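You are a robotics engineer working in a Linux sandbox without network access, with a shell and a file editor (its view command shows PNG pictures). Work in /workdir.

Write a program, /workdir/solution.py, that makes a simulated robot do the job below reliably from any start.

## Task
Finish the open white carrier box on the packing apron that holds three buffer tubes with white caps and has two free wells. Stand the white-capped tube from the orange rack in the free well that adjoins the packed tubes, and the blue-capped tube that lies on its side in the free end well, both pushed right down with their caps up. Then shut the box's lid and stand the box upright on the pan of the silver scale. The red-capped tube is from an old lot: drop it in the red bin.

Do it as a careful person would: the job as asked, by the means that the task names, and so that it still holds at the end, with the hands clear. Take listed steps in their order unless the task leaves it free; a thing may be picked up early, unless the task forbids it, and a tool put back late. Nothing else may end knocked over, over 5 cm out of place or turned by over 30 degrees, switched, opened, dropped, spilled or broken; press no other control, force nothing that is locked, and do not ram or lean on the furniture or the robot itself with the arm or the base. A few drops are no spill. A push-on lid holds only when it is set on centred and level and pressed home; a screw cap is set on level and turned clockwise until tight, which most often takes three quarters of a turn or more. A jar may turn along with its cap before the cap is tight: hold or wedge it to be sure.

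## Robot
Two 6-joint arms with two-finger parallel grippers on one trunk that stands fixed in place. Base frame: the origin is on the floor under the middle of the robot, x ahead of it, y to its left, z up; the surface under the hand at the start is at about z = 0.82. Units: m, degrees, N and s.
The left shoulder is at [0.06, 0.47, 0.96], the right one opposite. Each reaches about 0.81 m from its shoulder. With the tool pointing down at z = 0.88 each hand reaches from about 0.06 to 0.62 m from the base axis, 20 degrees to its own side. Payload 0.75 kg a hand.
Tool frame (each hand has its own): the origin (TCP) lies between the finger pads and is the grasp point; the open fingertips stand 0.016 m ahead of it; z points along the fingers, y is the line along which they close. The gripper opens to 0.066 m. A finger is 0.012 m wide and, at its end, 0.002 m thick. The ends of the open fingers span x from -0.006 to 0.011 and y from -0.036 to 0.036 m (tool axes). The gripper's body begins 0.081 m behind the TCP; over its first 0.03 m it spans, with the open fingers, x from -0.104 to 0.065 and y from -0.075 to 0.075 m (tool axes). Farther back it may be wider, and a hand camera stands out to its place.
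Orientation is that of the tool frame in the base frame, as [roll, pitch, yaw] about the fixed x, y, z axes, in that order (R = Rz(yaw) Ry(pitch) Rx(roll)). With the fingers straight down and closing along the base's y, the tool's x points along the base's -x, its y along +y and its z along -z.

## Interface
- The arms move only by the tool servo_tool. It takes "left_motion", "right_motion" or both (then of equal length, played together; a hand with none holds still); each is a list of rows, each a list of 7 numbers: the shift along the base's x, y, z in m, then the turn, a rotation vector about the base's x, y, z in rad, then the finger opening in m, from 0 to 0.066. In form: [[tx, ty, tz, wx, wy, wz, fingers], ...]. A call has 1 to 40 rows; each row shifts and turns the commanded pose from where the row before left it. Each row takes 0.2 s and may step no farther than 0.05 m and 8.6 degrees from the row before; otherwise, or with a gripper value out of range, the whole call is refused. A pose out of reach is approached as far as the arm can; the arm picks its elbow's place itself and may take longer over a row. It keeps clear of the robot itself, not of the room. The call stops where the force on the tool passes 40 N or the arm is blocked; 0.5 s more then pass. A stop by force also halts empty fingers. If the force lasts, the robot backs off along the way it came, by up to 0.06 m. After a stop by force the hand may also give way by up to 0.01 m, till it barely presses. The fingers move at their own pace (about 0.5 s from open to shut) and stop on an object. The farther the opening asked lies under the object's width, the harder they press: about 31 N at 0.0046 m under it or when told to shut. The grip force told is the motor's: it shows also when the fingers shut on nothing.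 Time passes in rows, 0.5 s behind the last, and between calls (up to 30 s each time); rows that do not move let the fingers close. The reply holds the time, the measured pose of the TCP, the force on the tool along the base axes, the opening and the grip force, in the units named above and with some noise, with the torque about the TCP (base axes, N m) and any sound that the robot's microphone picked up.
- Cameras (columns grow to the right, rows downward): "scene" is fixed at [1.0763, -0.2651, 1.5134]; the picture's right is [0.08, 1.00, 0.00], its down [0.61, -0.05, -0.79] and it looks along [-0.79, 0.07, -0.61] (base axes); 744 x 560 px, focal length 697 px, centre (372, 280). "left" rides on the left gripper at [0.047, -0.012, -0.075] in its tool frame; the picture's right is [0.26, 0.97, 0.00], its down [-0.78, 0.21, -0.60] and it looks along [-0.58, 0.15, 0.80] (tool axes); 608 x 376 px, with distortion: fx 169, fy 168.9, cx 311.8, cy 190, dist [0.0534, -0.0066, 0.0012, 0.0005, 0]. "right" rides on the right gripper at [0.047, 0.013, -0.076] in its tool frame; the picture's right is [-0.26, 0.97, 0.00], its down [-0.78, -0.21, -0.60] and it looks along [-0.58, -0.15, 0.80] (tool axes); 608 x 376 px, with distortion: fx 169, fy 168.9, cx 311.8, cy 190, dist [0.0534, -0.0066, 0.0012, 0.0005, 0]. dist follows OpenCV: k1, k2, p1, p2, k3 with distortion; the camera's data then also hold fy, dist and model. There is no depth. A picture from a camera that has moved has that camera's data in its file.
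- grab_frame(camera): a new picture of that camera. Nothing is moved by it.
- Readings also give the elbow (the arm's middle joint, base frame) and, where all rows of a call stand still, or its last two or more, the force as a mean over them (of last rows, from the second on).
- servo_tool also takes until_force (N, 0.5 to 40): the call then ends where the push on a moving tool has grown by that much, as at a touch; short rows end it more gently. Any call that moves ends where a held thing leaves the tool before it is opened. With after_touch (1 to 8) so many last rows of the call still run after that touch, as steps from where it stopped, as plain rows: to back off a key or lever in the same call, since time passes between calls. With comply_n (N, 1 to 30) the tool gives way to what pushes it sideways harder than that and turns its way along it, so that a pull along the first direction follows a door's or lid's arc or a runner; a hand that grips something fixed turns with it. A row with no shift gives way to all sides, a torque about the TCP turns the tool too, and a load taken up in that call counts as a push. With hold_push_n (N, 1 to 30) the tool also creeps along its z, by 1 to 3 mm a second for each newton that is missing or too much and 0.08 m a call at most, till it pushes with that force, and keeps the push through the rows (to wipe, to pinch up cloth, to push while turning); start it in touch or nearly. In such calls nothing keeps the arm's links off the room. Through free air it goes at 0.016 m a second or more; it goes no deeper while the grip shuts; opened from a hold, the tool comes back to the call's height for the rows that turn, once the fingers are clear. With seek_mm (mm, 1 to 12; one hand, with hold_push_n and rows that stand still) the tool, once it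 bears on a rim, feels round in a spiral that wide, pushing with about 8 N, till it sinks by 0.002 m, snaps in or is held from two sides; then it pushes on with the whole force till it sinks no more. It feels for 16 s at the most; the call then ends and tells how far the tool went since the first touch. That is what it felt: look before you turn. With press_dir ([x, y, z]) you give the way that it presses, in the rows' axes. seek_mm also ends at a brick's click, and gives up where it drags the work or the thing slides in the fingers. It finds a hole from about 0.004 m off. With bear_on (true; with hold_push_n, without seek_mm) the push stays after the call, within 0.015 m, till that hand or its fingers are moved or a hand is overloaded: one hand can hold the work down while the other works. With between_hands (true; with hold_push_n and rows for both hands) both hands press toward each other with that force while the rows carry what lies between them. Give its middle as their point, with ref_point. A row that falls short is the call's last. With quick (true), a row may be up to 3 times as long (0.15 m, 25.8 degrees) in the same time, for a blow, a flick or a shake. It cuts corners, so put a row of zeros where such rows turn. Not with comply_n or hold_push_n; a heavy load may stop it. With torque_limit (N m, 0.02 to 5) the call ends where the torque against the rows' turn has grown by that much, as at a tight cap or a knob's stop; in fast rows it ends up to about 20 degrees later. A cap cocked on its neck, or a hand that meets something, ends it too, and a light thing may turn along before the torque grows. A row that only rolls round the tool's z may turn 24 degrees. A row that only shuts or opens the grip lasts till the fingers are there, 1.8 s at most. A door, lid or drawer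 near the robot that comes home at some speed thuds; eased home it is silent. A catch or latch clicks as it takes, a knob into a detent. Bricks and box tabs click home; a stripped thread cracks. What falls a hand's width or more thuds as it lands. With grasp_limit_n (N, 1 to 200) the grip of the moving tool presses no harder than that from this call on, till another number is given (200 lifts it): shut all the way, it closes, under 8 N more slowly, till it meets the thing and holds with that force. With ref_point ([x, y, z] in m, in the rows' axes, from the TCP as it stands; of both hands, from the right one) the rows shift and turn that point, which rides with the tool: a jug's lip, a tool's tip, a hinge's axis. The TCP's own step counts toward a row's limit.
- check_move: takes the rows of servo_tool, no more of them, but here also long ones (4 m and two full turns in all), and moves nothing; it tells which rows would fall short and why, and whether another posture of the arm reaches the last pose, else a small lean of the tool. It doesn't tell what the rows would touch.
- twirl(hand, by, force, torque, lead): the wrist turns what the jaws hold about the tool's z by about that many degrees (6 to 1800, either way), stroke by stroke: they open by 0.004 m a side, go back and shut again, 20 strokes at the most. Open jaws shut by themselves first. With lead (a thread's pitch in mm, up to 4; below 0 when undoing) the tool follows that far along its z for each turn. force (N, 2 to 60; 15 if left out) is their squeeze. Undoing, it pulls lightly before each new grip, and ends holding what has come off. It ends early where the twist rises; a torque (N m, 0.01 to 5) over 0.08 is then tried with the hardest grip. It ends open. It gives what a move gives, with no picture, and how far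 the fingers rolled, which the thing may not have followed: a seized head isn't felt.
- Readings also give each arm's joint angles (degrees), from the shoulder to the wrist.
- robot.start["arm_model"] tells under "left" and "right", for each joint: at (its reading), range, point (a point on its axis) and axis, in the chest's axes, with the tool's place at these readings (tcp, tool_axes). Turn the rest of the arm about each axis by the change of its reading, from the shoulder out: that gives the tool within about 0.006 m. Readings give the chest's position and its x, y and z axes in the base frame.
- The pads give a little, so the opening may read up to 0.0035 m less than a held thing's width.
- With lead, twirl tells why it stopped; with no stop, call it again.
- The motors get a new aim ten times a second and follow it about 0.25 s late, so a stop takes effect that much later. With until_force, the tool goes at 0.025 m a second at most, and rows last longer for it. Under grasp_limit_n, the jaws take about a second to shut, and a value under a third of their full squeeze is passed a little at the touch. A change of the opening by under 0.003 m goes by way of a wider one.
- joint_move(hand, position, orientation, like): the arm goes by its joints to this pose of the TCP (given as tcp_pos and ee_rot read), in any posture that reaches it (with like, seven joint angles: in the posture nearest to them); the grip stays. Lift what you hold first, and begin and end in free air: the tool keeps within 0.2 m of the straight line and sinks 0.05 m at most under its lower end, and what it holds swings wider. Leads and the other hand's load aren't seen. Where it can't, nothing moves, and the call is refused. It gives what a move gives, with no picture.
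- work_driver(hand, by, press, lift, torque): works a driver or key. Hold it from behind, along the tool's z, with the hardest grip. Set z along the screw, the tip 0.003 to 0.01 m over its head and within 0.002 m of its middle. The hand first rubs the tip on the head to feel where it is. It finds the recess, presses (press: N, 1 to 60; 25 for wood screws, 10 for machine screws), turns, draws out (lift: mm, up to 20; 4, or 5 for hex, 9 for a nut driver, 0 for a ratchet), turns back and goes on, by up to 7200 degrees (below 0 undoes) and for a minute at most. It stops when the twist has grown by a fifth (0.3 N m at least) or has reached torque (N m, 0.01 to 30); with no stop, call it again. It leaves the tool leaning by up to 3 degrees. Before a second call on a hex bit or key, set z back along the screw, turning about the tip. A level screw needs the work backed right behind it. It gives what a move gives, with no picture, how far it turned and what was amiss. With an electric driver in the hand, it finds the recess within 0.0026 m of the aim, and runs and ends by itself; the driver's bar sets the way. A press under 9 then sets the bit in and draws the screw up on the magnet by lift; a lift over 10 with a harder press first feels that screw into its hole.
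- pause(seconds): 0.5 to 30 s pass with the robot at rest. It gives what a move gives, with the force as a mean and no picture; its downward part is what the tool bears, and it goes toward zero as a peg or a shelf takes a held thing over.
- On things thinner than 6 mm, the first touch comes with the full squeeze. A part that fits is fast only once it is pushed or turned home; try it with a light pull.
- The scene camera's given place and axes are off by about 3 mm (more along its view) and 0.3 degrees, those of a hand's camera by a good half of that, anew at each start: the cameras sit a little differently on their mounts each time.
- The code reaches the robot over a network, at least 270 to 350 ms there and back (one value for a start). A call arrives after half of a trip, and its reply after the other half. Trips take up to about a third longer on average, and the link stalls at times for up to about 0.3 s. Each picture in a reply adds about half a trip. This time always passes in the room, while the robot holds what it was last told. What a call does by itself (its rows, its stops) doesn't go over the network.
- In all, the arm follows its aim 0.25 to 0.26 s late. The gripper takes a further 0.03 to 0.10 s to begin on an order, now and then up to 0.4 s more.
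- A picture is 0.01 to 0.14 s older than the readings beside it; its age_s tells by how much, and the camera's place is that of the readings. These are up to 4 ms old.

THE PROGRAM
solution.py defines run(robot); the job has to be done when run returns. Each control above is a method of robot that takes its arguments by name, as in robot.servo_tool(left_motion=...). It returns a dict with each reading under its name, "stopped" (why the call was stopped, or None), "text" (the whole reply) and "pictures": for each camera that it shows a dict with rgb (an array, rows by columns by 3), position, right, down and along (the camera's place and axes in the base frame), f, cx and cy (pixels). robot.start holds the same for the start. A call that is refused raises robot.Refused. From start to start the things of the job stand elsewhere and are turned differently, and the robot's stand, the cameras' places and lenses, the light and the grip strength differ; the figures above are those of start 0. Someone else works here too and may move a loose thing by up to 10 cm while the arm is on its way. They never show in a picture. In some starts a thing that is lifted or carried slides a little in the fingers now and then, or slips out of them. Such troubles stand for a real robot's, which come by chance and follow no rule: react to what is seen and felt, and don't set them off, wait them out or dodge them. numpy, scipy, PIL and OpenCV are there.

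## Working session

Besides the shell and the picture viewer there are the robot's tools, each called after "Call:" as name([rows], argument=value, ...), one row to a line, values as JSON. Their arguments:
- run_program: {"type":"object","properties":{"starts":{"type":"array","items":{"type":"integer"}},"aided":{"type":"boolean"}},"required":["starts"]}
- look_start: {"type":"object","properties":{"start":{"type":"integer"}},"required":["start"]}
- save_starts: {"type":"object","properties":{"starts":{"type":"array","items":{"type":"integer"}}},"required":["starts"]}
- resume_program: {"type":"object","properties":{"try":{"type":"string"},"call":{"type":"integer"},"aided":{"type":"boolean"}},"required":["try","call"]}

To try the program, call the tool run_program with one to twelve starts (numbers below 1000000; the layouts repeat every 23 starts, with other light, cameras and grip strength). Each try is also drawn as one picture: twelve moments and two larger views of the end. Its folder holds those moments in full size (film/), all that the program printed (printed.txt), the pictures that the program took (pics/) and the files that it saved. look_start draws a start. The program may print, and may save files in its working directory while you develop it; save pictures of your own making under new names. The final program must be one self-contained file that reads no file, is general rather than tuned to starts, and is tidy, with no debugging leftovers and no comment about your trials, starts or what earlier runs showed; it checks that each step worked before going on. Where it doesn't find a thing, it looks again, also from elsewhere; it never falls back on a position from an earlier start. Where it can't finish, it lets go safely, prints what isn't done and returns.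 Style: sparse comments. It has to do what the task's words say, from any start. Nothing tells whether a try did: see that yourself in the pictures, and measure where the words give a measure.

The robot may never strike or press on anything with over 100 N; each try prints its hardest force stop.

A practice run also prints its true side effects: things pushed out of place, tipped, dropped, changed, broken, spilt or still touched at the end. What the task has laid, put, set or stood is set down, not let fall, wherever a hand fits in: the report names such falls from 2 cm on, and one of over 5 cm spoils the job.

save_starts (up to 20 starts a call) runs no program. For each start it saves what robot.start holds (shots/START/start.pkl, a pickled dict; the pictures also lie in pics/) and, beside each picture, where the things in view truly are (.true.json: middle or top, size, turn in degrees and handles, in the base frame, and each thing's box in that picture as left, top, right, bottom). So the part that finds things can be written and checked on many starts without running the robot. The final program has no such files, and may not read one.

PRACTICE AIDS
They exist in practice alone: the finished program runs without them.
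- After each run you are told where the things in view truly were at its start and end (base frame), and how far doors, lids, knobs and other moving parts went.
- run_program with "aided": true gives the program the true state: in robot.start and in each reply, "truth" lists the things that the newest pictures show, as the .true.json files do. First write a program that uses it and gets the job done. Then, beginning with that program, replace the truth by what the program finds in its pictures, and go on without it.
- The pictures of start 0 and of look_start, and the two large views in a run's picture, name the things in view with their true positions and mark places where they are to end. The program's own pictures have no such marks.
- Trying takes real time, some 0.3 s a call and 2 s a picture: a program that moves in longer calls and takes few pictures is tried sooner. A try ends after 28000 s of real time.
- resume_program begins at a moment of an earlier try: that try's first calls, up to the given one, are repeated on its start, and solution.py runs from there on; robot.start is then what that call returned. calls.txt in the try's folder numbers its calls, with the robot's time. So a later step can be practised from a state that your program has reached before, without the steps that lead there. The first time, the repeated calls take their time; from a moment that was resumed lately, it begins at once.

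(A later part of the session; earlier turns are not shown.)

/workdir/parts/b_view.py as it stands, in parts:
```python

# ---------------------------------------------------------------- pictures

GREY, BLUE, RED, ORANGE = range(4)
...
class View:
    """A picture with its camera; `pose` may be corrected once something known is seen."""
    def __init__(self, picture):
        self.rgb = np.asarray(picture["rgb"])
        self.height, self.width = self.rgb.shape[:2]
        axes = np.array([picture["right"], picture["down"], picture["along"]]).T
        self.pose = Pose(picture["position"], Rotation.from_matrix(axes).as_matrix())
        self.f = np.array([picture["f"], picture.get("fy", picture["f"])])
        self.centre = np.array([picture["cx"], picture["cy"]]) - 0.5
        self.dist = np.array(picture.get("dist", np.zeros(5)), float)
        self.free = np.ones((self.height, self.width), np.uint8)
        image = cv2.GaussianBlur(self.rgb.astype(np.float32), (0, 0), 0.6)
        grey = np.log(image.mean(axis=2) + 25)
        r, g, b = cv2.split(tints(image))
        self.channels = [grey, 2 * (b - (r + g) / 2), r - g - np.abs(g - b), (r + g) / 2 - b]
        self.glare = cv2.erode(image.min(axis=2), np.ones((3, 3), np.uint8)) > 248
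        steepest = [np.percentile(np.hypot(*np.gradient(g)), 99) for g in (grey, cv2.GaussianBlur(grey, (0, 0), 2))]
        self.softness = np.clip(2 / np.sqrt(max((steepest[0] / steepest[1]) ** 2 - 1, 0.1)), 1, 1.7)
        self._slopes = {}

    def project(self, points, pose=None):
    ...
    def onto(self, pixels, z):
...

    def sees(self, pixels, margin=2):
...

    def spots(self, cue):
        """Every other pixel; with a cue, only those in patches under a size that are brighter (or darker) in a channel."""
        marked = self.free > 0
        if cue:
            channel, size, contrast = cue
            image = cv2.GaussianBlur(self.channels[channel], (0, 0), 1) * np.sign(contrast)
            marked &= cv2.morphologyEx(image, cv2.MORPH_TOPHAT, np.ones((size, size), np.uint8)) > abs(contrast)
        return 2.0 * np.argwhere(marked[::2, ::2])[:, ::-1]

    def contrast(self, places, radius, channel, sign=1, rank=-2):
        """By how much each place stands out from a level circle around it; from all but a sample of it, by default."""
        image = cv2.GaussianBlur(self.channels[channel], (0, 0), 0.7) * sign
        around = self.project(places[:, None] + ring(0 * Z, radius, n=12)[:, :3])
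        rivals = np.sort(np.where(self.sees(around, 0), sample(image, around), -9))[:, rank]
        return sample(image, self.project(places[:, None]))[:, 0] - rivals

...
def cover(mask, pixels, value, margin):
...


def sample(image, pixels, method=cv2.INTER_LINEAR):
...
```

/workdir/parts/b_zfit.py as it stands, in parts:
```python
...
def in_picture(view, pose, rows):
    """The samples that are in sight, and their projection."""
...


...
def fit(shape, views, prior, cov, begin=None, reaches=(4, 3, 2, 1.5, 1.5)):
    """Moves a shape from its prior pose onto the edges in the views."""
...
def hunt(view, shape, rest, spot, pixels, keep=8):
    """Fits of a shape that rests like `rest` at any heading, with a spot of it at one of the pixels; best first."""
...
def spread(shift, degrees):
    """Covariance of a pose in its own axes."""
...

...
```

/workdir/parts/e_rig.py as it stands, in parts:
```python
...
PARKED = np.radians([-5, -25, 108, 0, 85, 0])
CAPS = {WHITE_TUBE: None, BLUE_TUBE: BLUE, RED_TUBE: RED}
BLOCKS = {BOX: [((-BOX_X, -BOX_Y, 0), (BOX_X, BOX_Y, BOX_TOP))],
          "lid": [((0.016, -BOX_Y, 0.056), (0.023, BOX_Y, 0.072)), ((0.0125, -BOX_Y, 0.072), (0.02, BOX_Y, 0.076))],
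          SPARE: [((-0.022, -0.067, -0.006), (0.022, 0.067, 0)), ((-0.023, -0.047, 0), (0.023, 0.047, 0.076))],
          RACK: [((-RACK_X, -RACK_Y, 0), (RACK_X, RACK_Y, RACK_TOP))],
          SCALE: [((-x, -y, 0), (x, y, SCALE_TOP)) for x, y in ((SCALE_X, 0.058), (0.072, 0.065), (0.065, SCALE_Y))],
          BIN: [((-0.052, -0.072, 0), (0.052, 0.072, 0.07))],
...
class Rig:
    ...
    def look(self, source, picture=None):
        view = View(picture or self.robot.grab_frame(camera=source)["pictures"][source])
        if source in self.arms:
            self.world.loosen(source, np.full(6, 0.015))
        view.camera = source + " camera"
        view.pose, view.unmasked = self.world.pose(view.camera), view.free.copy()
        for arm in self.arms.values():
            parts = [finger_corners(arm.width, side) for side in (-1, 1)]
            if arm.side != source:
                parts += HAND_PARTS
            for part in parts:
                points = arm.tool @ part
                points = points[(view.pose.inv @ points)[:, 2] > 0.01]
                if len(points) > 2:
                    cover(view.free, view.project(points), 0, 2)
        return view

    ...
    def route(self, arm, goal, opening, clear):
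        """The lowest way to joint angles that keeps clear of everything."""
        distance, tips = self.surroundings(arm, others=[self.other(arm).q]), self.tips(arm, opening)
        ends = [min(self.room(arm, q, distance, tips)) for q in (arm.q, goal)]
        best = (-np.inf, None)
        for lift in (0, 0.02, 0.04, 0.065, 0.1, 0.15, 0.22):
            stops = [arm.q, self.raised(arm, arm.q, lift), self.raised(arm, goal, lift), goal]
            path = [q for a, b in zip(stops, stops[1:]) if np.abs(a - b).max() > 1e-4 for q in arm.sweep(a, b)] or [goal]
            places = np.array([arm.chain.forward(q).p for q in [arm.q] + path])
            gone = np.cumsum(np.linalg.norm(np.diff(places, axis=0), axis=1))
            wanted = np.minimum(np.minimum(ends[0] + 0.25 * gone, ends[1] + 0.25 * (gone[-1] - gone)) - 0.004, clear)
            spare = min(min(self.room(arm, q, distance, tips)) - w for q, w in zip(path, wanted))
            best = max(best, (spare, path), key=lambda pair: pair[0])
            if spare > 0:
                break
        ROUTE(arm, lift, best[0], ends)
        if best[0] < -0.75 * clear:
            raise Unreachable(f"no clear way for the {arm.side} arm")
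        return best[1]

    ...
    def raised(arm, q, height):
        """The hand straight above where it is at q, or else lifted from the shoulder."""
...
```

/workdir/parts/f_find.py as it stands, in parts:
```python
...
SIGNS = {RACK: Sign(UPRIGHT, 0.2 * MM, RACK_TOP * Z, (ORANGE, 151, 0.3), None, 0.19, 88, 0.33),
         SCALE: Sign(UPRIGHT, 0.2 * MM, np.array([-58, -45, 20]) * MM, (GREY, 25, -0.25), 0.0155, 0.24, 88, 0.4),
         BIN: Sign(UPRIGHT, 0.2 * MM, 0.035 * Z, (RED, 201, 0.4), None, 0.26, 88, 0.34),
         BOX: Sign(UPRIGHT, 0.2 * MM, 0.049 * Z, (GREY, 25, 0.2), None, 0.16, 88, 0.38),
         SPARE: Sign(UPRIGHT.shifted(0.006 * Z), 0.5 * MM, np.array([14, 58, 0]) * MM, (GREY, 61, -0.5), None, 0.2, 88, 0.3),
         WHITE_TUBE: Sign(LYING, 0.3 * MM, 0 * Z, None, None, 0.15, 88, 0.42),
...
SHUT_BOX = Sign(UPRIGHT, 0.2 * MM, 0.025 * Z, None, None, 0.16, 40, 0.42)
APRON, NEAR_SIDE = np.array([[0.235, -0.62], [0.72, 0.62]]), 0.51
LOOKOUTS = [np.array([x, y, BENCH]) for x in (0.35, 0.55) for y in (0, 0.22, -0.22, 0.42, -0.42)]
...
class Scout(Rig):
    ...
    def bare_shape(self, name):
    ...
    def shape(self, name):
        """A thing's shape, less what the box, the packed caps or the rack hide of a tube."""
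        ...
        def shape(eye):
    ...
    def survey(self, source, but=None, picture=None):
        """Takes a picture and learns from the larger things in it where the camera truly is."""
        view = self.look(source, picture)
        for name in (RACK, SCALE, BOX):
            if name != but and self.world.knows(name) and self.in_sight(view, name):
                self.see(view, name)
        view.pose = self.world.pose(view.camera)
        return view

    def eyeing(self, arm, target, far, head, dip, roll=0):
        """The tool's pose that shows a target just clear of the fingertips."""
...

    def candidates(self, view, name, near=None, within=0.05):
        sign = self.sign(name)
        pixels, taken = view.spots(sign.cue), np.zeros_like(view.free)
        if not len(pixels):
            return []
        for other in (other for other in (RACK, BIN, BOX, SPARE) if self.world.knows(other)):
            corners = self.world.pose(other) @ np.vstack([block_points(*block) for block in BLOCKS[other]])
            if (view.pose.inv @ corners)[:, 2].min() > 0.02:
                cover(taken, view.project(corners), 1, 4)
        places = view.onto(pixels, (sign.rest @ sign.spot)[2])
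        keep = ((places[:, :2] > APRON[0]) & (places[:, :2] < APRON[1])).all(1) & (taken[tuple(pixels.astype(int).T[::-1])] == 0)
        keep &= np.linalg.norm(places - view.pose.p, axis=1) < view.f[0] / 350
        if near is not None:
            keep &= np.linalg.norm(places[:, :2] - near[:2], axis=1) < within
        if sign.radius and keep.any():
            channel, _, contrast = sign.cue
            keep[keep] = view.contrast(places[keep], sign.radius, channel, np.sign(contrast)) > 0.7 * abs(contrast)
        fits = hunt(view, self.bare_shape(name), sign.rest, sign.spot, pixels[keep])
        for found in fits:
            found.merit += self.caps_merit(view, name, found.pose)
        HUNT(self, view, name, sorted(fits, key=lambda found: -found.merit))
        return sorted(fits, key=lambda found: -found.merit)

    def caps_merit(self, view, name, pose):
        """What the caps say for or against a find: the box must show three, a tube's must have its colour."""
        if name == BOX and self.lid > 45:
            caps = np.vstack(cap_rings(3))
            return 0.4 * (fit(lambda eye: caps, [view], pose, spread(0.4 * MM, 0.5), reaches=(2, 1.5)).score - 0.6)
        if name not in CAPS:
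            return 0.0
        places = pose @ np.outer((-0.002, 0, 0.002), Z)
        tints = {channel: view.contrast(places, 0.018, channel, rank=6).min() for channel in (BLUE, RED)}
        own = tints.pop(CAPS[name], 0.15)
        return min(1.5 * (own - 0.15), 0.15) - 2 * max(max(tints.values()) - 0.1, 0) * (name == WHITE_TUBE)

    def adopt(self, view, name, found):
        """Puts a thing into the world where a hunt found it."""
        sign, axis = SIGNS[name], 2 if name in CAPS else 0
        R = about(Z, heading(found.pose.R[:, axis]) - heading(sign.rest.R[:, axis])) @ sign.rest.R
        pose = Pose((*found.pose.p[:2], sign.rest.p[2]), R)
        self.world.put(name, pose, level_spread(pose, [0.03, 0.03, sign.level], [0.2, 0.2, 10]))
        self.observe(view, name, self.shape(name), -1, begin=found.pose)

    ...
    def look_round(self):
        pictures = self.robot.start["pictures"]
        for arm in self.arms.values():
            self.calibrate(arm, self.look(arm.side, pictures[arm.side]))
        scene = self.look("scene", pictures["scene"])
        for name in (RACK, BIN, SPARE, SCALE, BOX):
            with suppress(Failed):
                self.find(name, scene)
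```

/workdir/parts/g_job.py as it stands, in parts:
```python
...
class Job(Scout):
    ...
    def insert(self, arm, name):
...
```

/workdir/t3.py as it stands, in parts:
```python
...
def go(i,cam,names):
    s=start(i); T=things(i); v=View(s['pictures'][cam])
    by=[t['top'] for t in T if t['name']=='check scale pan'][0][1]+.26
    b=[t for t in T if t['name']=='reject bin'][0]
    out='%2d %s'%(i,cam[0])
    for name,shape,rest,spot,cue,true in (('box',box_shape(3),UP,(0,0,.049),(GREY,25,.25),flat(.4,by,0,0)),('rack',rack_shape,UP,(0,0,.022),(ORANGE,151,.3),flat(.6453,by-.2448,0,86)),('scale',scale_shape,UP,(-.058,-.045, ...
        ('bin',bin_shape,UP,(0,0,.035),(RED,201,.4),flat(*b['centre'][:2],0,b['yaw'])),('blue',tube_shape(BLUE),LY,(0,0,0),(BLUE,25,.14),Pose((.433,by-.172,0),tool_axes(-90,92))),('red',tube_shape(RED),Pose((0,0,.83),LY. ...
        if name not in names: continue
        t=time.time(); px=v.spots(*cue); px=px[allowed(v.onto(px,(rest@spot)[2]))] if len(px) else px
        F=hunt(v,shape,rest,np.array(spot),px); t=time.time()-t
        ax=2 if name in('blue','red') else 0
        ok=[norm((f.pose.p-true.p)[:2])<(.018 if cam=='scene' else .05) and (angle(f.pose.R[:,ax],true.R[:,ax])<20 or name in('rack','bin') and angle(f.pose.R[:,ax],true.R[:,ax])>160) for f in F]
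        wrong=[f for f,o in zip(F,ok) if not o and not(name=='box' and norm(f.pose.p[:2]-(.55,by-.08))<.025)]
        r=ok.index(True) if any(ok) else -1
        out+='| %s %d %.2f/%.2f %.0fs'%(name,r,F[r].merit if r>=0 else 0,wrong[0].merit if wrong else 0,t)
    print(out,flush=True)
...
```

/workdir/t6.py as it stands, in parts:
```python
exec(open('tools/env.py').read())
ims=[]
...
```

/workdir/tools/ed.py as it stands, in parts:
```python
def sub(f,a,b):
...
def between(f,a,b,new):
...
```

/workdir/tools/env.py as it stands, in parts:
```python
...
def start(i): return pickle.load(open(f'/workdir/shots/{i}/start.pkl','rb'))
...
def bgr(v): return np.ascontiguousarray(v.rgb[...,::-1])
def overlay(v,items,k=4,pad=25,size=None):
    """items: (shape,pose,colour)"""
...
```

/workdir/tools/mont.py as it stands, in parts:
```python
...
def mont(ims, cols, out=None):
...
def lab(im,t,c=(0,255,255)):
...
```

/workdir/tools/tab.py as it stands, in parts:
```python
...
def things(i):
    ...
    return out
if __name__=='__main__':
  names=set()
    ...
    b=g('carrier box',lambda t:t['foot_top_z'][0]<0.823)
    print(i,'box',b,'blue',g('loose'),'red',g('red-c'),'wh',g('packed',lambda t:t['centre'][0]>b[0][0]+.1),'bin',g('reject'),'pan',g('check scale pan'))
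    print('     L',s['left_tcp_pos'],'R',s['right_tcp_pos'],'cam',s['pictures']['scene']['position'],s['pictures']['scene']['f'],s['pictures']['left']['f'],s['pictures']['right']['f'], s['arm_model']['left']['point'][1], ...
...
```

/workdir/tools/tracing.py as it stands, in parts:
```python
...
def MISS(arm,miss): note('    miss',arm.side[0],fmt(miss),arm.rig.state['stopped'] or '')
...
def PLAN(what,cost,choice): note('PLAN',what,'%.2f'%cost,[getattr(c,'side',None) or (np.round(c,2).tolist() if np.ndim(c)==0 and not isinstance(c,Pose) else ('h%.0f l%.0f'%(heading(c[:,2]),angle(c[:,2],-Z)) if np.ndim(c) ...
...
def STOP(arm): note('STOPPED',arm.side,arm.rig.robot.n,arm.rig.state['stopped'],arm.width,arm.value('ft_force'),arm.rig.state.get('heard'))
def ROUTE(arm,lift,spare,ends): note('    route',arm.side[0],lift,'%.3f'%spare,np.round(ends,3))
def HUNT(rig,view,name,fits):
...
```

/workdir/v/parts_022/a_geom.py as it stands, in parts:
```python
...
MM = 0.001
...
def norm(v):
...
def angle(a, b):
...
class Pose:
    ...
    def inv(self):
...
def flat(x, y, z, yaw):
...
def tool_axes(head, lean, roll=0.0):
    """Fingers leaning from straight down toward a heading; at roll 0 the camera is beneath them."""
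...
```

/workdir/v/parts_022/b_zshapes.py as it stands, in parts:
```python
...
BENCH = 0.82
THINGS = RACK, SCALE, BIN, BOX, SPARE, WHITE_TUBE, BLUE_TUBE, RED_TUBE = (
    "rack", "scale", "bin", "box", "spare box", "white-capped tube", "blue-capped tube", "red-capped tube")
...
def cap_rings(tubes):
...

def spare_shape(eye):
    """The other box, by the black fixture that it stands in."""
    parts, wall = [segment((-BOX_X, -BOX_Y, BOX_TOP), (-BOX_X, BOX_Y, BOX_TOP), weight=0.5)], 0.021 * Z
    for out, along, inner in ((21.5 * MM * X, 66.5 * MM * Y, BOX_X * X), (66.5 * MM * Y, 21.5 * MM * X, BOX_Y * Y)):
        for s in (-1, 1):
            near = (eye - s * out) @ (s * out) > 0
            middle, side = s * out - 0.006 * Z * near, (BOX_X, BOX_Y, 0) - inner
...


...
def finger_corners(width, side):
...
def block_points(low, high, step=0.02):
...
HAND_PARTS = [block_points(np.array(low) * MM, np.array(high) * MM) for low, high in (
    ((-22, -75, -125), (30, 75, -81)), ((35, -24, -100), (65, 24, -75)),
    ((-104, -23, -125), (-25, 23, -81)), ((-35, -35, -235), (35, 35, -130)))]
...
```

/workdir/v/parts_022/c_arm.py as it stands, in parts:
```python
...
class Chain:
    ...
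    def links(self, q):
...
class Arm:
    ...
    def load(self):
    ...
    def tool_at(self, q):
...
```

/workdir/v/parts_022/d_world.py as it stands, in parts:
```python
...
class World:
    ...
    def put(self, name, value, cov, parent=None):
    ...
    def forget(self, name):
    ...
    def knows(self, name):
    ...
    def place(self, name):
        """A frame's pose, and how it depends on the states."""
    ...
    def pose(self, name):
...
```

View /workdir/v/a.png

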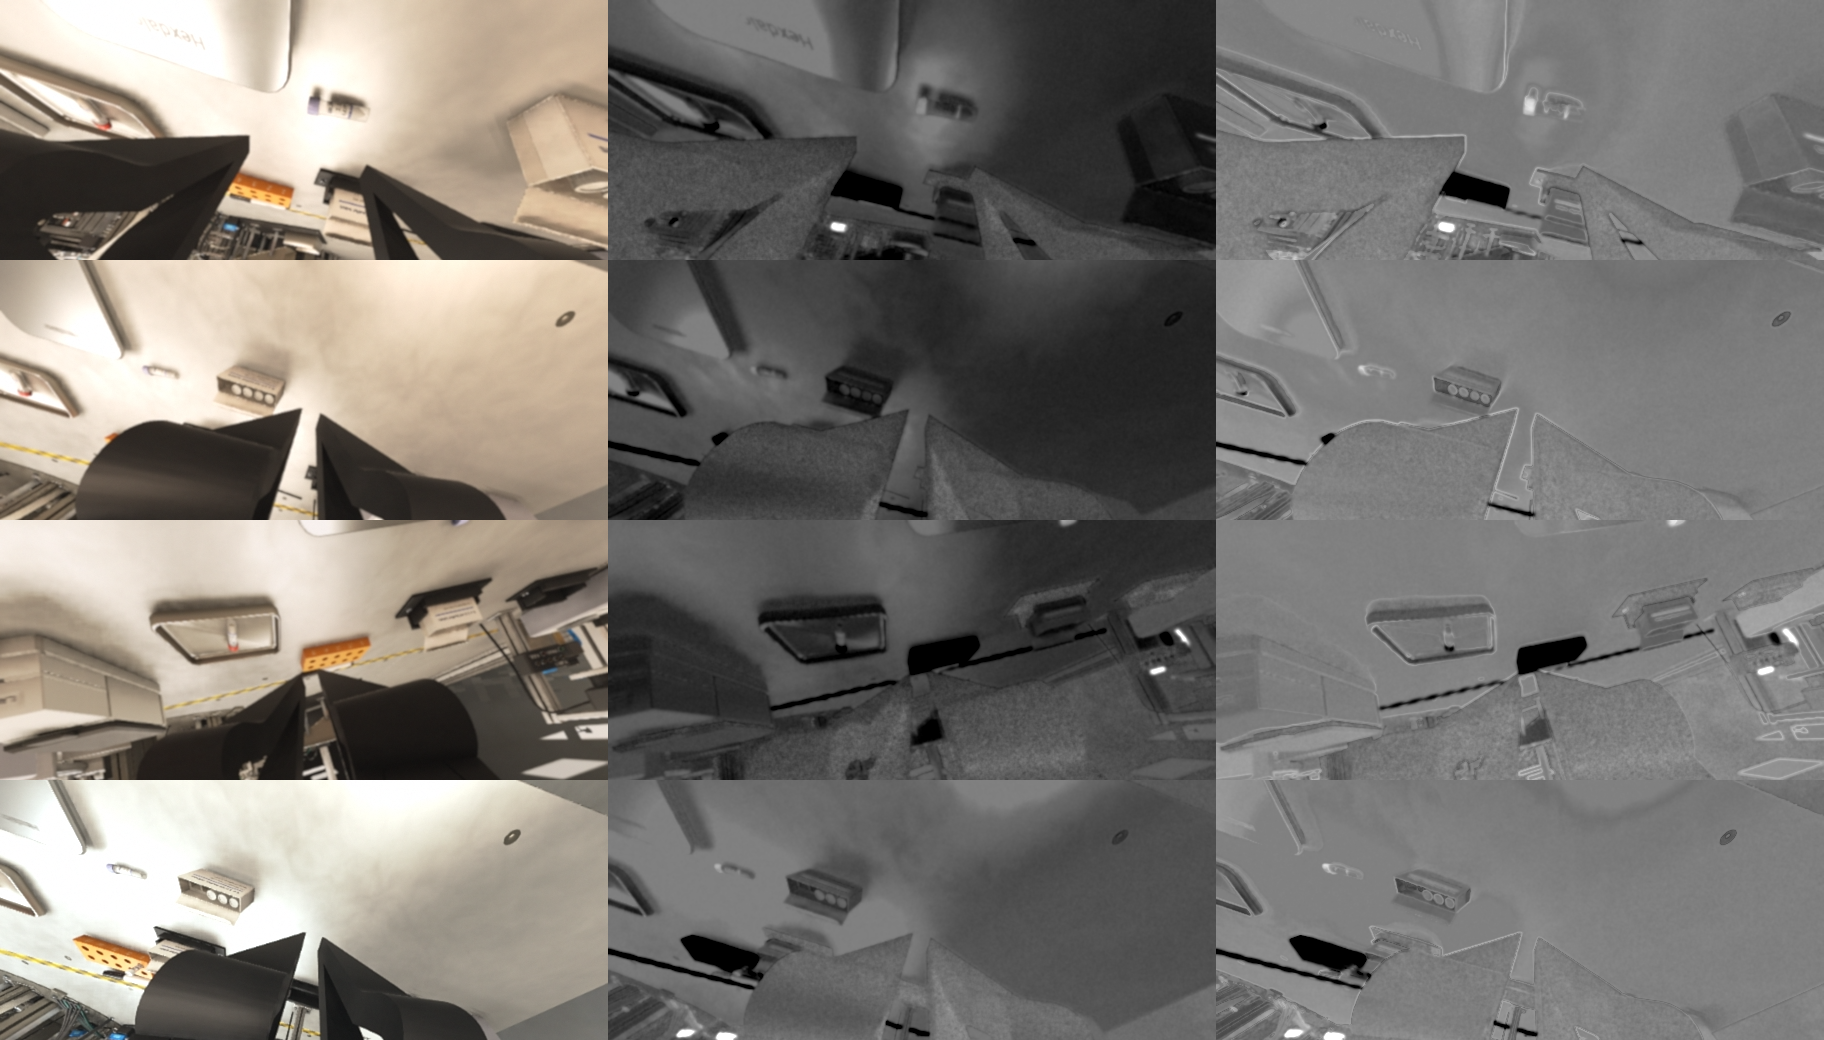

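```bash
cd /workdir && python - <<'E'
import sys; sys.path.insert(0,'tools')
from ed import *
between('b_view.py','    def spots(','    def contrast(','''    def patches(self, channel, size, contrast):
        """Marks the patches under a size that stand out in a channel; the darker ones if the contrast is negative."""
        image = cv2.GaussianBlur(self.channels[channel], (0, 0), 1) * np.sign(contrast)
        return cv2.morphologyEx(image, cv2.MORPH_TOPHAT, np.ones((size, size), np.uint8)) > abs(contrast)

''')
between('e_rig.py','            parts = [finger_corners(arm.width, side)','        return view\n\n    def match','''            parts = [arm.tool @ finger_corners(arm.width, side) for side in (-1, 1)]
            if arm.side != source:
                joints, thick = arm.chain.links(arm.q)[2], 0.04 * np.vstack([np.eye(3), -np.eye(3)])
                parts += [arm.tool @ part for part in HAND_PARTS]
                parts += [np.vstack([joints[a] + thick, joints[b] + thick]) for a, b in ((1, 2), (2, 4))]
            for points in parts:
                points = points[(view.pose.inv @ points)[:, 2] > 0.01]
                if len(points) > 2:
                    cover(view.free, view.project(points), 0, 2)
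''')
sub('e_rig.py','''        best = (-np.inf, None)
''','''        best, least = (-np.inf, None), []
        for points in (arm.tool @ tips, arm.tool_at(goal) @ tips):
            least.append((BENCH + HEADROOM - points[:, 2].min()) * (points[:, 0].max() > NEAR_SIDE))
''')
sub('e_rig.py','stops = [arm.q, self.raised(arm, arm.q, lift), self.raised(arm, goal, lift), goal]','stops = [arm.q, self.raised(arm, arm.q, max(lift, least[0])), self.raised(arm, goal, max(lift, least[1])), goal]')
sub('e_rig.py','CAPS = {','NEAR_SIDE, HEADROOM = 0.51, 0.1  # beyond the near side stand fixtures that are not all known\nCAPS = {')
sub('f_find.py','APRON, NEAR_SIDE = np.array([[0.235, -0.62], [0.72, 0.62]]), 0.51','APRON = np.array([[0.235, -0.62], [0.72, 0.62]])')
between('f_find.py','    def candidates(','        fits = hunt(','''    def candidates(self, view, name, near=None, within=0.05):
        """Fits of a thing on the apron, best first: where its cue shows, and with or without it right at a place."""
        sign, free = self.sign(name), view.free.copy()
        for other in (RACK, BIN, BOX, SPARE) + (SCALE,) * (name == SPARE):
            if self.world.knows(other):
                corners = self.world.pose(other) @ np.vstack([block_points(*block) for block in BLOCKS[other]])
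                if (view.pose.inv @ corners)[:, 2].min() > 0.02:
                    cover(free, view.project(corners), 0, 4)
        rows, columns = 2 * np.array(np.nonzero(free[::2, ::2]))
        pixels = np.c_[columns, rows].astype(float)
        places = view.onto(pixels, (sign.rest @ sign.spot)[2])
        keep = ((places[:, :2] > APRON[0]) & (places[:, :2] < APRON[1])).all(1)
        keep &= np.linalg.norm(places - view.pose.p, axis=1) < view.f[0] / 350
        if sign.cue:
            keep &= view.patches(*sign.cue)[rows, columns]
        if sign.radius and keep.any():
            channel, _, contrast = sign.cue
            keep[keep] = view.contrast(places[keep], sign.radius, channel, np.sign(contrast)) > 0.7 * abs(contrast)
        if near is not None:
            apart = np.linalg.norm(places[:, :2] - near[:2], axis=1)
            keep = (keep & (apart < within)) | (apart < 0.012)
''')
sub('f_find.py','(RACK, BIN, SPARE, SCALE, BOX)','(RACK, BIN, SCALE, SPARE, BOX)')
E
cat > t5.py <<'E'
exec(open('tools/env.py').read())
from tab import things
cv2.setNumThreads(1)
def nop(*a): pass
TRACE=HUNT=PLAN=MISS=ROUTE=STOP=note=nop
import os; SHOW=os.environ.get('SHOW'); IMS=[]
class Fake:
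    def __init__(s,i): s.start=start(i)
def truths(i):
    T=things(i); by=[t['top'] for t in T if t['name']=='check scale pan'][0][1]+.26
    b=[t for t in T if t['name']=='reject bin'][0]
    return {RACK:flat(.6453,by-.2448,BENCH,86),BIN:flat(*b['centre'][:2],BENCH,b['yaw']),SCALE:flat(.35,by-.26,BENCH,0),SPARE:flat(.55,by-.08,.826,0),BOX:flat(.4,by,BENCH,0),
      BLUE_TUBE:Pose((.433,by-.172,.8265),tool_axes(-90,92)),RED_TUBE:Pose((.549,by-.415,.83),tool_axes(-11,92))}
def judge(job,v,name,TR):
    for n in TR: job.world.forget(n)
    for n in TR:
        if n==name: break
        job.world.put(n,TR[n],spread(.001,1))
    t=time.time(); F=job.candidates(v,name); t=time.time()-t; true=TR[name]; ax=2 if name in CAPS else 0
    ok=[norm((f.pose.p-true.p)[:2])<.018 and (angle(f.pose.R[:,ax],true.R[:,ax])<25 or name in(RACK,BIN,SPARE) and angle(f.pose.R[:,ax],true.R[:,ax])>160) for f in F]
    wrong=[f for f in F if norm((f.pose@SIGNS[name].spot-true@SIGNS[name].spot)[:2])>.03 and norm((f.pose.p-true.p)[:2])>.04]
    if SHOW:
        im=bgr(v).copy(); sh=job.bare_shape(name); im[v.free==0]//=2; im[v.free==0,0]+=60
        for f,c in list(zip(F,((0,200,0),(255,0,0),(0,0,255))))[::-1]:
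            for u in in_picture(v,f.pose,sh(f.pose.inv@v.pose.p))[1]: cv2.circle(im,tuple(np.round(u*16).astype(int)),12,c,-1,cv2.LINE_AA,4)
        IMS.append(lab(im,' '.join('%.2f'%f.merit for f in F[:3])))
    r=ok.index(True) if any(ok) else -1
    return '| %s %d %.2f/%.2f'%(name[:3],r,F[r].merit if r>=0 else 0,wrong[0].merit if wrong else 0)
if __name__=='__main__':
  names=[n for n in THINGS if n.split()[0].split('-')[0] in sys.argv[1].split(',')]
  for a in sys.argv[2:]:
    if a.startswith('runs'):
        i=int(a.split('start')[1]); job=Scout(Fake(i%23)); TR=truths(i%23); L=load(a); f=open(a+'/hunts.pkl','rb'); done=set()
        while True:
            try: k,cam,name,P,free=pickle.load(f)
            except EOFError: break
            if k in done or name not in names or L[k][0]!='grab_frame' or cam.split()[0] not in L[k][2]['pictures']: continue
            done.add(k); v=View(L[k][2]['pictures'][cam.split()[0]]); v.pose=Pose(*P); v.camera=cam; v.free=np.unpackbits(free)[:v.free.size].reshape(v.free.shape)
            print(i,k,cam[0],judge(job,v,name,TR)+'%s'%('*' if v.sees(v.project(TR[name]@SIGNS[name].spot)) else ' '),flush=True)
    else:
        i=int(a); job=Scout(Fake(i)); v=job.look('scene',job.robot.start['pictures']['scene'])
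        print('%2d'%i,*[judge(job,v,n,truths(i)) for n in names],flush=True)
  if SHOW: mont([cv2.resize(i,(620,int(620*i.shape[0]/i.shape[1]))) for i in IMS],3,'v/a.png')
E
export OMP_NUM_THREADS=1; (timeout 560 python t5.py rack,scale,bin,spare,blue,red $(seq 0 2 39) > v/o1.txt 2>&1 & timeout 560 python t5.py rack,scale,bin,spare,blue,red $(seq 1 2 39) > v/o2.txt 2>&1; wait; sort -n v/o1.txt v/o2.txt)
```

```text
 0 | rac 0 0.73/0.29 | sca 0 0.60/0.32 | bin 0 0.55/0.00 | spa 0 0.51/0.37 | blu 0 0.75/0.34 | red 0 0.76/0.00
 1 | rac 0 0.66/0.36 | sca 0 0.57/0.39 | bin 0 0.67/0.00 | spa 0 0.73/0.45 | blu 0 0.58/0.14 | red 0 0.73/0.00
 2 | rac 0 0.67/0.34 | sca -1 0.00/0.42 | bin 0 0.51/0.17 | spa 0 0.75/0.45 | blu 0 0.72/0.54 | red 0 0.68/0.00
 3 | rac 0 0.68/0.36 | sca 0 0.68/0.31 | bin 0 0.69/0.30 | spa 0 0.76/0.42 | blu 0 0.74/0.45 | red 0 0.87/0.00
 4 | rac 0 0.58/0.19 | sca 0 0.62/0.32 | bin 0 0.56/0.20 | spa 0 0.71/0.51 | blu 0 0.64/0.48 | red 0 0.89/0.00
 5 | rac 0 0.47/0.17 | sca 0 0.52/0.36 | bin 0 0.48/0.00 | spa 0 0.50/0.34 | blu 0 0.63/0.42 | red 0 0.77/0.00
 6 | rac 0 0.66/0.24 | sca 0 0.58/0.28 | bin 0 0.45/0.00 | spa 0 0.40/0.31 | blu 0 0.62/0.34 | red 0 0.67/0.00
 7 | rac 0 0.57/0.25 | sca 0 0.60/0.34 | bin 0 0.54/0.00 | spa 0 0.45/0.32 | blu 0 0.68/0.47 | red 0 0.60/0.00
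 8 | rac 0 0.63/0.34 | sca 0 0.58/0.37 | bin 0 0.56/0.14 | spa 0 0.58/0.44 | blu 0 0.67/0.39 | red 0 0.81/0.00
 9 | rac 0 0.53/0.27 | sca 0 0.66/0.28 | bin 0 0.60/0.17 | spa 0 0.57/0.33 | blu 0 0.63/0.15 | red 0 0.57/0.00
10 | rac 0 0.64/0.17 | sca 0 0.63/0.31 | bin 0 0.64/0.26 | spa 0 0.78/0.61 | blu 0 0.63/0.37 | red 0 0.92/0.00
11 | rac 0 0.61/0.32 | sca 0 0.64/0.30 | bin 0 0.72/0.00 | spa 0 0.70/0.45 | blu 0 0.67/0.31 | red 0 0.61/0.00
12 | rac 0 0.58/0.27 | sca 0 0.60/0.33 | bin 0 0.69/0.00 | spa 0 0.44/0.44 | blu 0 0.70/0.23 | red 0 0.55/0.00
13 | rac 0 0.49/0.21 | sca 0 0.65/0.33 | bin 0 0.62/0.00 | spa 0 0.64/0.35 | blu 0 0.81/0.27 | red 0 0.83/0.00
14 | rac 0 0.60/0.19 | sca 0 0.65/0.32 | bin 0 0.62/0.00 | spa 0 0.54/0.39 | blu 0 0.73/0.39 | red 0 0.91/0.00
15 | rac 0 0.53/0.20 | sca 0 0.70/0.30 | bin 0 0.65/0.22 | spa 0 0.58/0.39 | blu 0 0.78/0.44 | red 0 0.88/0.00
16 | rac 0 0.46/0.20 | sca 0 0.65/0.28 | bin 0 0.59/0.25 | spa 0 0.57/0.36 | blu 0 0.74/0.24 | red 0 0.79/0.00
17 | rac 0 0.64/0.24 | sca 0 0.58/0.28 | bin 0 0.61/0.23 | spa 0 0.74/0.57 | blu 0 0.64/0.58 | red 0 0.83/0.00
18 | rac 0 0.42/0.20 | sca 0 0.64/0.27 | bin 0 0.64/0.31 | spa 0 0.45/0.27 | blu 0 0.70/0.35 | red 0 0.86/0.00
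19 | rac 0 0.51/0.22 | sca 0 0.67/0.28 | bin 0 0.68/0.00 | spa 0 0.54/0.33 | blu 0 0.76/0.13 | red 0 0.86/0.00
20 | rac 0 0.40/0.19 | sca 0 0.48/0.34 | bin 0 0.64/0.32 | spa 0 0.59/0.34 | blu 0 0.42/0.00 | red 2 0.14/0.00
21 | rac 0 0.46/0.27 | sca 0 0.59/0.34 | bin 0 0.51/0.33 | spa 0 0.43/0.29 | blu 0 0.63/0.00 | red 0 0.55/0.00
22 | rac 0 0.71/0.44 | sca 0 0.54/0.31 | bin 0 0.63/0.25 | spa 0 0.55/0.38 | blu 0 0.57/-0.03 | red 0 0.67/0.00
23 | rac 0 0.45/0.24 | sca 0 0.58/0.31 | bin 0 0.59/0.00 | spa 0 0.46/0.38 | blu 0 0.62/0.02 | red 0 0.59/0.00
24 | rac 0 0.58/0.31 | sca 0 0.55/0.29 | bin 0 0.54/0.00 | spa 0 0.73/0.45 | blu 0 0.70/0.49 | red 0 0.74/0.00
25 | rac 0 0.51/0.20 | sca 0 0.60/0.29 | bin 0 0.50/0.00 | spa 0 0.70/0.34 | blu 0 0.61/0.20 | red 0 0.58/0.00
26 | rac 0 0.52/0.27 | sca 0 0.55/0.34 | bin 0 0.55/0.00 | spa 0 0.42/0.35 | blu 0 0.59/0.00 | red 0 0.53/0.00
27 | rac 0 0.44/0.19 | sca 0 0.58/0.28 | bin 0 0.44/0.17 | spa 0 0.49/0.43 | blu 0 0.70/0.25 | red 0 0.82/0.00
28 | rac 0 0.40/0.18 | sca 0 0.65/0.31 | bin 0 0.55/0.18 | spa 0 0.46/0.37 | blu 0 0.69/0.37 | red 0 0.83/0.00
29 | rac 0 0.55/0.25 | sca 0 0.70/0.31 | bin 0 0.66/0.00 | spa 0 0.52/0.38 | blu 0 0.76/0.33 | red 0 0.89/0.00
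30 | rac 0 0.51/0.21 | sca 0 0.65/0.29 | bin 0 0.56/0.00 | spa 0 0.53/0.43 | blu 0 0.72/0.20 | red 0 0.79/0.00
31 | rac 0 0.58/0.25 | sca 0 0.54/0.28 | bin 0 0.60/0.19 | spa 0 0.64/0.34 | blu 0 0.62/0.24 | red 0 0.58/0.00
32 | rac 0 0.60/0.25 | sca 0 0.57/0.28 | bin 0 0.65/0.00 | spa 0 0.50/0.32 | blu 0 0.61/0.34 | red 0 0.55/0.00
33 | rac 0 0.63/0.28 | sca 0 0.57/0.38 | bin 0 0.57/0.00 | spa 0 0.57/0.33 | blu 0 0.63/0.44 | red 0 0.62/0.00
34 | rac 0 0.57/0.23 | sca 0 0.60/0.27 | bin 0 0.46/0.23 | spa 0 0.47/0.38 | blu 0 0.73/0.35 | red 0 0.66/0.00
35 | rac 0 0.52/0.22 | sca 0 0.60/0.32 | bin 0 0.62/0.00 | spa 0 0.41/0.34 | blu 0 0.74/0.22 | red 0 0.59/0.00
36 | rac 0 0.50/0.21 | sca 0 0.61/0.29 | bin 0 0.45/0.28 | spa 0 0.57/0.41 | blu 0 0.76/0.25 | red 0 0.70/0.00
37 | rac 0 0.66/0.28 | sca 0 0.63/0.28 | bin 0 0.57/0.31 | spa 0 0.48/0.36 | blu 0 0.78/0.41 | red 0 0.68/0.00
38 | rac 0 0.63/0.32 | sca 0 0.63/0.29 | bin 0 0.58/0.15 | spa 0 0.66/0.42 | blu 0 0.72/0.46 | red 0 0.93/0.00
39 | rac 0 0.55/0.23 | sca 0 0.59/0.31 | bin 0 0.60/0.23 | spa 0 0.49/0.34 | blu 0 0.74/0.22 | red 0 0.56/0.00
```

```bash
cd /workdir && cat > t6.py <<'E'
exec(open('t5.py').read().split("if __name__")[0])
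ims=[]
for name,starts in ((SPARE,(10,17,4,12,1,27)),(BLUE_TUBE,(17,2,4,24,7,38))):
  for i in starts:
    job=Scout(Fake(i)); v=job.look('scene',job.robot.start['pictures']['scene']); TR=truths(i)
    for n in TR:
        if n==name: break
        job.world.put(n,TR[n],spread(.001,1))
    F=job.candidates(v,name); true=TR[name]
    wrong=[f for f in F if norm((f.pose@SIGNS[name].spot-true@SIGNS[name].spot)[:2])>.03 and norm((f.pose.p-true.p)[:2])>.04]
    print(i,name,true.p,wrong[0].pose.p,wrong[0].merit)
    ims.append(lab(overlay(v,[(job.bare_shape(name),wrong[0].pose,(0,0,255))],size=300,pad=20),'%d %.2f'%(i,wrong[0].merit)))
mont(ims,6,'v/a.png')
E
OMP_NUM_THREADS=1 python t6.py
```

```text
10 spare box [0.55  0.05  0.826] [0.5839 0.3174 0.8267] 0.6147619869435779
17 spare box [0.55  0.    0.826] [0.5853 0.2642 0.8266] 0.5713885390191343
4 spare box [0.55  0.05  0.826] [0.5687 0.2934 0.8247] 0.5083185504289685
12 spare box [0.55  0.05  0.826] [0.4268 0.3778 0.8272] 0.4372301271969742
1 spare box [0.55  0.    0.826] [0.5824 0.2606 0.8265] 0.4518377687788118
27 spare box [0.55  0.05  0.826] [ 0.4976 -0.2775  0.8246] 0.4331342661765434
17 blue-capped tube [ 0.433  -0.092   0.8265] [ 0.5367 -0.3282  0.8264] 0.5807287378756378
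2 blue-capped tube [ 0.433  -0.142   0.8265] [0.5343 0.6141 0.8266] 0.5428662980060541
4 blue-capped tube [ 0.433  -0.042   0.8265] [ 0.5314 -0.2828  0.8269] 0.47668918768242696
24 blue-capped tube [ 0.433  -0.092   0.8265] [ 0.5386 -0.3332  0.8266] 0.4869106284663314
7 blue-capped tube [ 0.433  -0.042   0.8265] [ 0.6849 -0.0888  0.8271] 0.46721270692284467
38 blue-capped tube [ 0.433  -0.042   0.8265] [ 0.5379 -0.2763  0.8273] 0.4569820398820475
```

View /workdir/v/a.png

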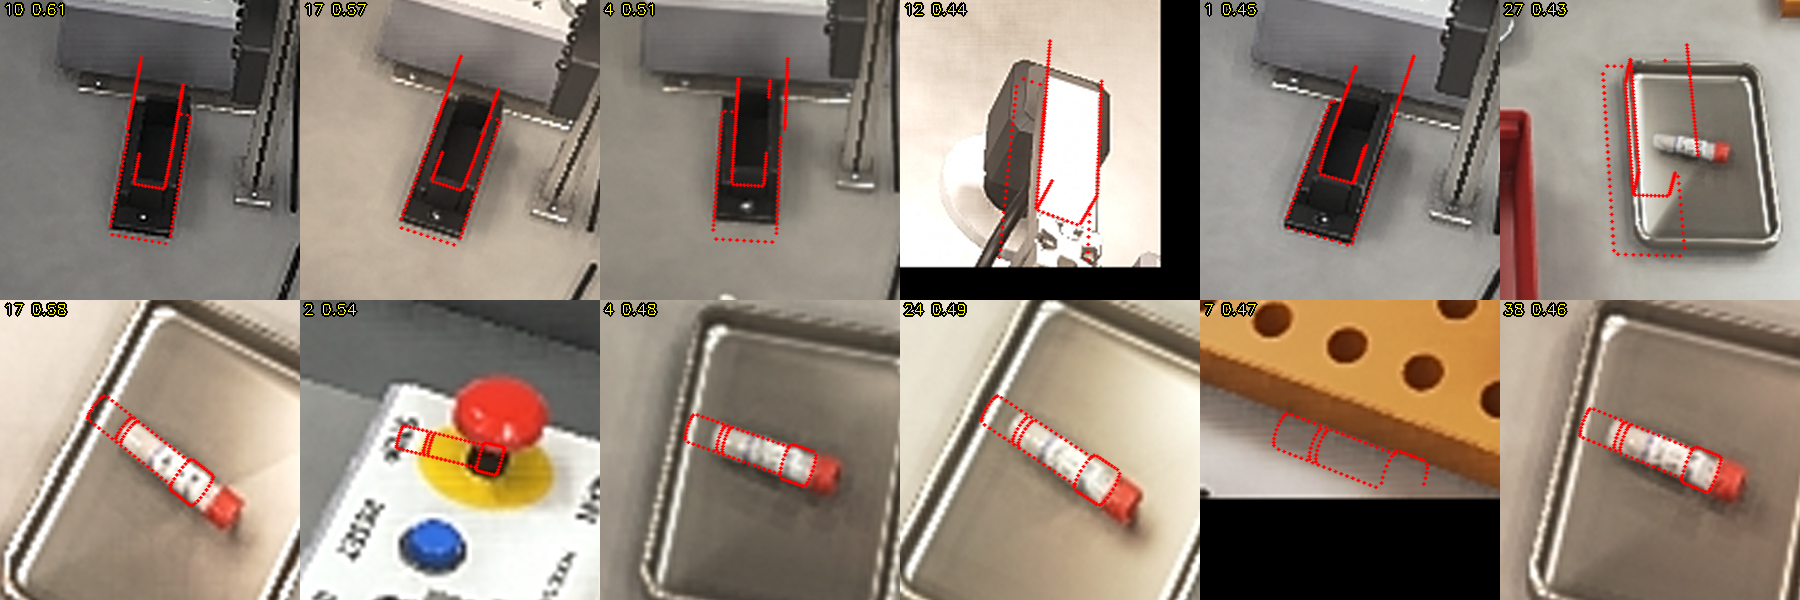

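```bash
cd /workdir && python - <<'E'
import sys; sys.path.insert(0,'tools')
from ed import *
sub('b_view.py','[grey, 2 * (b - (r + g) / 2), ','[grey, np.maximum(2 * b - r - g, -0.06), ')
between('f_find.py','    def caps_merit(','    def adopt(','''    def colour_merit(self, view, name, pose):
        """What else speaks for a find: the box's three caps, the spare box's white in its black fixture, a cap's colour."""
        def values(channel, points):
            return sample(view.channels[channel], view.project(pose @ points))

        if name == BOX and self.lid > 45:
            caps = np.vstack(cap_rings(3))
            return 0.4 * (fit(lambda eye: caps, [view], pose, spread(0.4 * MM, 0.5), reaches=(2, 1.5)).score - 0.6)
        if name == SPARE:
            card, fixture = values(GREY, block_points((-0.005, -0.03, 0.03), (0.005, 0.03, 0.04), 0.01)), values(GREY, FEET)
            return 0.4 * min(np.median(card) - np.median(fixture) - 0.8, 0.25)
        if name not in CAPS:
            return 0.0
        cap, line = np.outer((-0.002, 0, 0.002), Z), np.outer(np.arange(-0.052, 0.013, 0.002), Z)
        own = 0.15 if name == WHITE_TUBE else view.contrast(pose @ cap, 0.018, CAPS[name], rank=6).min()
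        red = (name != RED_TUBE) * np.sort(values(RED, line))[-2]
        blue = (name == WHITE_TUBE) * np.sort(values(BLUE, line))[-3]
        return min(1.5 * (own - 0.15), 0.15) - 1.5 * np.clip(max(red - 0.08, blue - 0.2), 0, 0.2)

''')
sub('f_find.py','self.caps_merit(','self.colour_merit(')
sub('b_zshapes.py','''def spare_shape(eye):''','''FEET = np.array([(x, y, 0) for x in (-14, 14) for y in (-58, 58)]) * MM


def spare_shape(eye):''')
sub('f_find.py','0.5 * MM, np.array([14, 58, 0]) * MM,','0.5 * MM, FEET[3],')
E
sed -i "s/if k in done or name not in names or/if k in done or name not in HN or/; s/print(i,k,cam\[0\],judge(job,v,name,TR)+.*/print(i,k,cam[0],*[judge(job,v,n,TR)+'%s'%('*' if v.sees(v.project(TR[n]@SIGNS[n].spot)) else ' ') for n in names],end='  ',flush=True)/; s/^  for a in sys.argv\[2:\]:/  HN=[n for n in THINGS if n.split()[0].split('-')[0] in os.environ.get('HN',sys.argv[1]).split(',')]\n  for a in sys.argv[2:]:\n    if a[0]=='r': print()/" t5.py
export OMP_NUM_THREADS=1; (timeout 560 python t5.py spare,blue $(seq 0 1 39) > v/o1.txt 2>&1 & (HN=box timeout 560 python t5.py spare runs/02[13]*; timeout 400 python t5.py blue runs/02[013]* ) > v/o2.txt 2>&1; wait; sort -n v/o1.txt | paste - - -; cat v/o2.txt)
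```

```text
 0 | spa 0 0.56/0.35 | blu 0 0.75/-0.14	 1 | spa 0 0.43/0.29 | blu 0 0.58/-0.25	 2 | spa 0 0.43/0.28 | blu 0 0.72/0.52
 3 | spa 0 0.59/0.31 | blu 0 0.75/-0.13	 4 | spa 0 0.54/-0.00 | blu 0 0.64/0.11	 5 | spa 0 0.55/0.20 | blu 0 0.63/-0.18
 6 | spa 0 0.44/0.14 | blu 0 0.63/0.32	 7 | spa 0 0.48/0.05 | blu 0 0.68/0.02	 8 | spa 0 0.31/0.22 | blu 0 0.67/0.30
 9 | spa 0 0.67/0.18 | blu 0 0.63/0.00	10 | spa 0 0.54/0.31 | blu 0 0.63/0.13	11 | spa 0 0.67/0.16 | blu 0 0.67/0.28
12 | spa 0 0.54/0.32 | blu 0 0.71/0.23	13 | spa 0 0.60/0.08 | blu 0 0.81/0.32	14 | spa 0 0.35/0.11 | blu 0 0.73/0.00
15 | spa 0 0.53/0.19 | blu 0 0.78/0.13	16 | spa 0 0.51/0.25 | blu 0 0.74/-0.36	17 | spa 0 0.46/0.29 | blu 0 0.64/0.36
18 | spa 0 0.42/-0.02 | blu 0 0.70/0.15	19 | spa 0 0.46/0.08 | blu 0 0.76/0.16	20 | spa 0 0.48/0.08 | blu 0 0.43/0.00
21 | spa 0 0.48/0.24 | blu 0 0.63/0.00	22 | spa 0 0.55/0.23 | blu 0 0.57/0.00	23 | spa 0 0.55/0.11 | blu 0 0.64/0.01
24 | spa 0 0.47/0.23 | blu 0 0.70/0.35	25 | spa 0 0.60/0.30 | blu 0 0.61/0.18	26 | spa 0 0.51/0.18 | blu 0 0.59/0.00
27 | spa 0 0.36/0.18 | blu 0 0.70/0.11	28 | spa 0 0.35/0.09 | blu 0 0.69/-0.07	29 | spa 0 0.49/0.02 | blu 0 0.76/0.33
30 | spa 0 0.46/0.28 | blu 0 0.74/0.15	31 | spa 0 0.74/0.32 | blu 0 0.61/0.02	32 | spa 0 0.53/0.09 | blu 0 0.51/-0.05
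33 | spa 0 0.54/0.03 | blu 0 0.63/0.28	34 | spa 0 0.45/0.43 | blu 0 0.75/0.15	35 | spa 0 0.45/0.02 | blu 0 0.74/0.25
36 | spa 0 0.48/0.23 | blu 0 0.76/0.13	37 | spa 0 0.51/0.09 | blu 0 0.78/0.19	38 | spa 0 0.54/0.12 | blu 0 0.72/0.19
39 | spa 0 0.53/0.14 | blu 0 0.75/0.16		

20 3 l | spa -1 0.00/0.03   20 5 l | spa 0 0.31/0.07*  
25 3 l | spa -1 0.00/0.08   25 5 l | spa 0 0.48/-0.02*  25 7 l | spa 0 0.39/0.08*  
28 3 l | spa -1 0.00/0.07   28 5 l | spa -1 0.00/0.19   28 7 l | spa 0 0.31/0.14*  
31 3 l | spa -1 0.00/0.13   31 5 l | spa -1 0.00/0.08   31 7 l | spa 0 0.36/0.09*  
33 3 l | spa -1 0.00/0.06   33 5 l | spa 0 0.30/0.10*  
36 3 l | spa -1 0.00/0.14   36 5 l | spa -1 0.00/0.12   36 7 l | spa 0 0.44/0.22*  
40 3 l | spa -1 0.00/0.06   40 5 l | spa 6 -0.21/0.17   40 7 l | spa 0 0.43/0.21*  
41 3 r | spa -1 0.00/-0.06   41 6 l | spa 0 0.41/0.23*  
42 3 l | spa -1 0.00/0.03   42 5 l | spa 7 -0.56/0.22   42 7 l | spa 0 0.36/0.26*  
43 3 r | spa 1 -0.01/0.02*  43 6 l | spa 0 0.32/0.27*  
44 3 l | spa -1 0.00/0.05   44 5 l | spa -1 0.00/0.13   44 7 l | spa 0 0.36/0.04*  
45 3 l | spa -1 0.00/0.02   45 5 l | spa -1 0.00/0.12   45 7 l | spa 0 0.34/0.09*  
46 39 l | spa -1 0.00/0.13   46 41 l | spa 0 0.31/0.27*  
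53 3 l | spa -1 0.00/0.07   53 5 l | spa -1 0.00/0.13*  
1 51 s | blu 0 0.60/-0.24*  1 53 r | blu 0 0.63/0.00*  
2 87 s | blu 0 0.72/0.45*  2 89 r | blu 0 0.66/0.00*  
4 87 s | blu 0 0.66/0.16*  4 89 r | blu 0 0.72/0.14*  
20 76 s | blu 0 0.55/0.33*  20 78 l | blu 0 0.73/0.00*  
25 46 s | blu 0 0.59/0.12*  25 48 r | blu 0 0.80/0.00*  
28 50 s | blu 0 0.64/0.10*  28 52 r | blu -1 0.00/0.48*  28 54 r | blu -1 0.00/0.61   28 56 r | blu -1 0.00/0.75*  
31 49 s | blu 0 0.61/0.18*  31 51 r | blu -1 0.00/0.39*  31 53 r | blu -1 0.00/0.15   31 56 l | blu -1 0.00/0.02*  31 59 r | blu -1 0.00/0.15*  31 62 l | blu -1 0.00/0.00   31 65 r | blu -1 0.00/0.70*  31 67 r | blu -1 0.00/0.66*  
33 58 s | blu 0 0.64/0.31*  33 60 r | blu 0 0.69/-0.03*  
36 107 s | blu 0 0.74/0.18*  36 109 r | blu 0 0.76/0.00*  
40 46 s | blu -1 0.00/0.21   40 48 l | blu -1 0.00/0.15   40 50 l | blu -1 0.00/0.13   40 52 l | blu 0 0.50/0.21*  40 54 l | blu 0 0.33/0.19*  40 56 s | blu -1 0.00/0.19   40 58 r | blu 0 0.69/0.04*  40 60 r | blu 0 0.78/0.00*  
41 50 s | blu 0 0.60/0.18*  41 52 r | blu 0 0.78/0.00*  
42 45 s | blu 0 0.68/0.00*  42 47 r | blu 0 0.68/0.32*  
43 58 s | blu 0 0.73/0.18*  43 60 l | blu 0 0.74/0.08*  43 62 l | blu 0 0.49/0.29*  43 64 l | blu -1 0.00/0.14*  43 66 s | blu 0 0.73/0.19*  43 68 r | blu 0 0.70/0.00*  43 71 l | blu 0 0.40/0.19*  43 74 r | blu -1 0.00/0.28   43 76 r | blu -1 0.00/0.04   43 79 l | blu -1 0.00/0.11   43 81 l | blu -1 0.00/0.19   43 84 r | blu -1 0.00/0.22   43 87 l | blu -1 0.00/0.24   43 90 r | blu -1 0.00/0.08   
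44 51 s | blu -1 0.00/0.07   44 53 r | blu 0 0.78/0.00*  
45 52 s | blu -1 0.00/0.16   45 54 l | blu 0 0.52/-0.02*  45 57 r | blu 0 0.78/0.00*  
46 110 s | blu -1 0.00/0.16   46 112 r | blu 0 0.68/0.00*  46 114 r | blu 0 0.56/0.00*  46 116 r | blu 0 0.76/0.00*  
53 61 s | blu 0 0.70/-0.17*  53 63 r | blu 0 0.81/0.00*  
```

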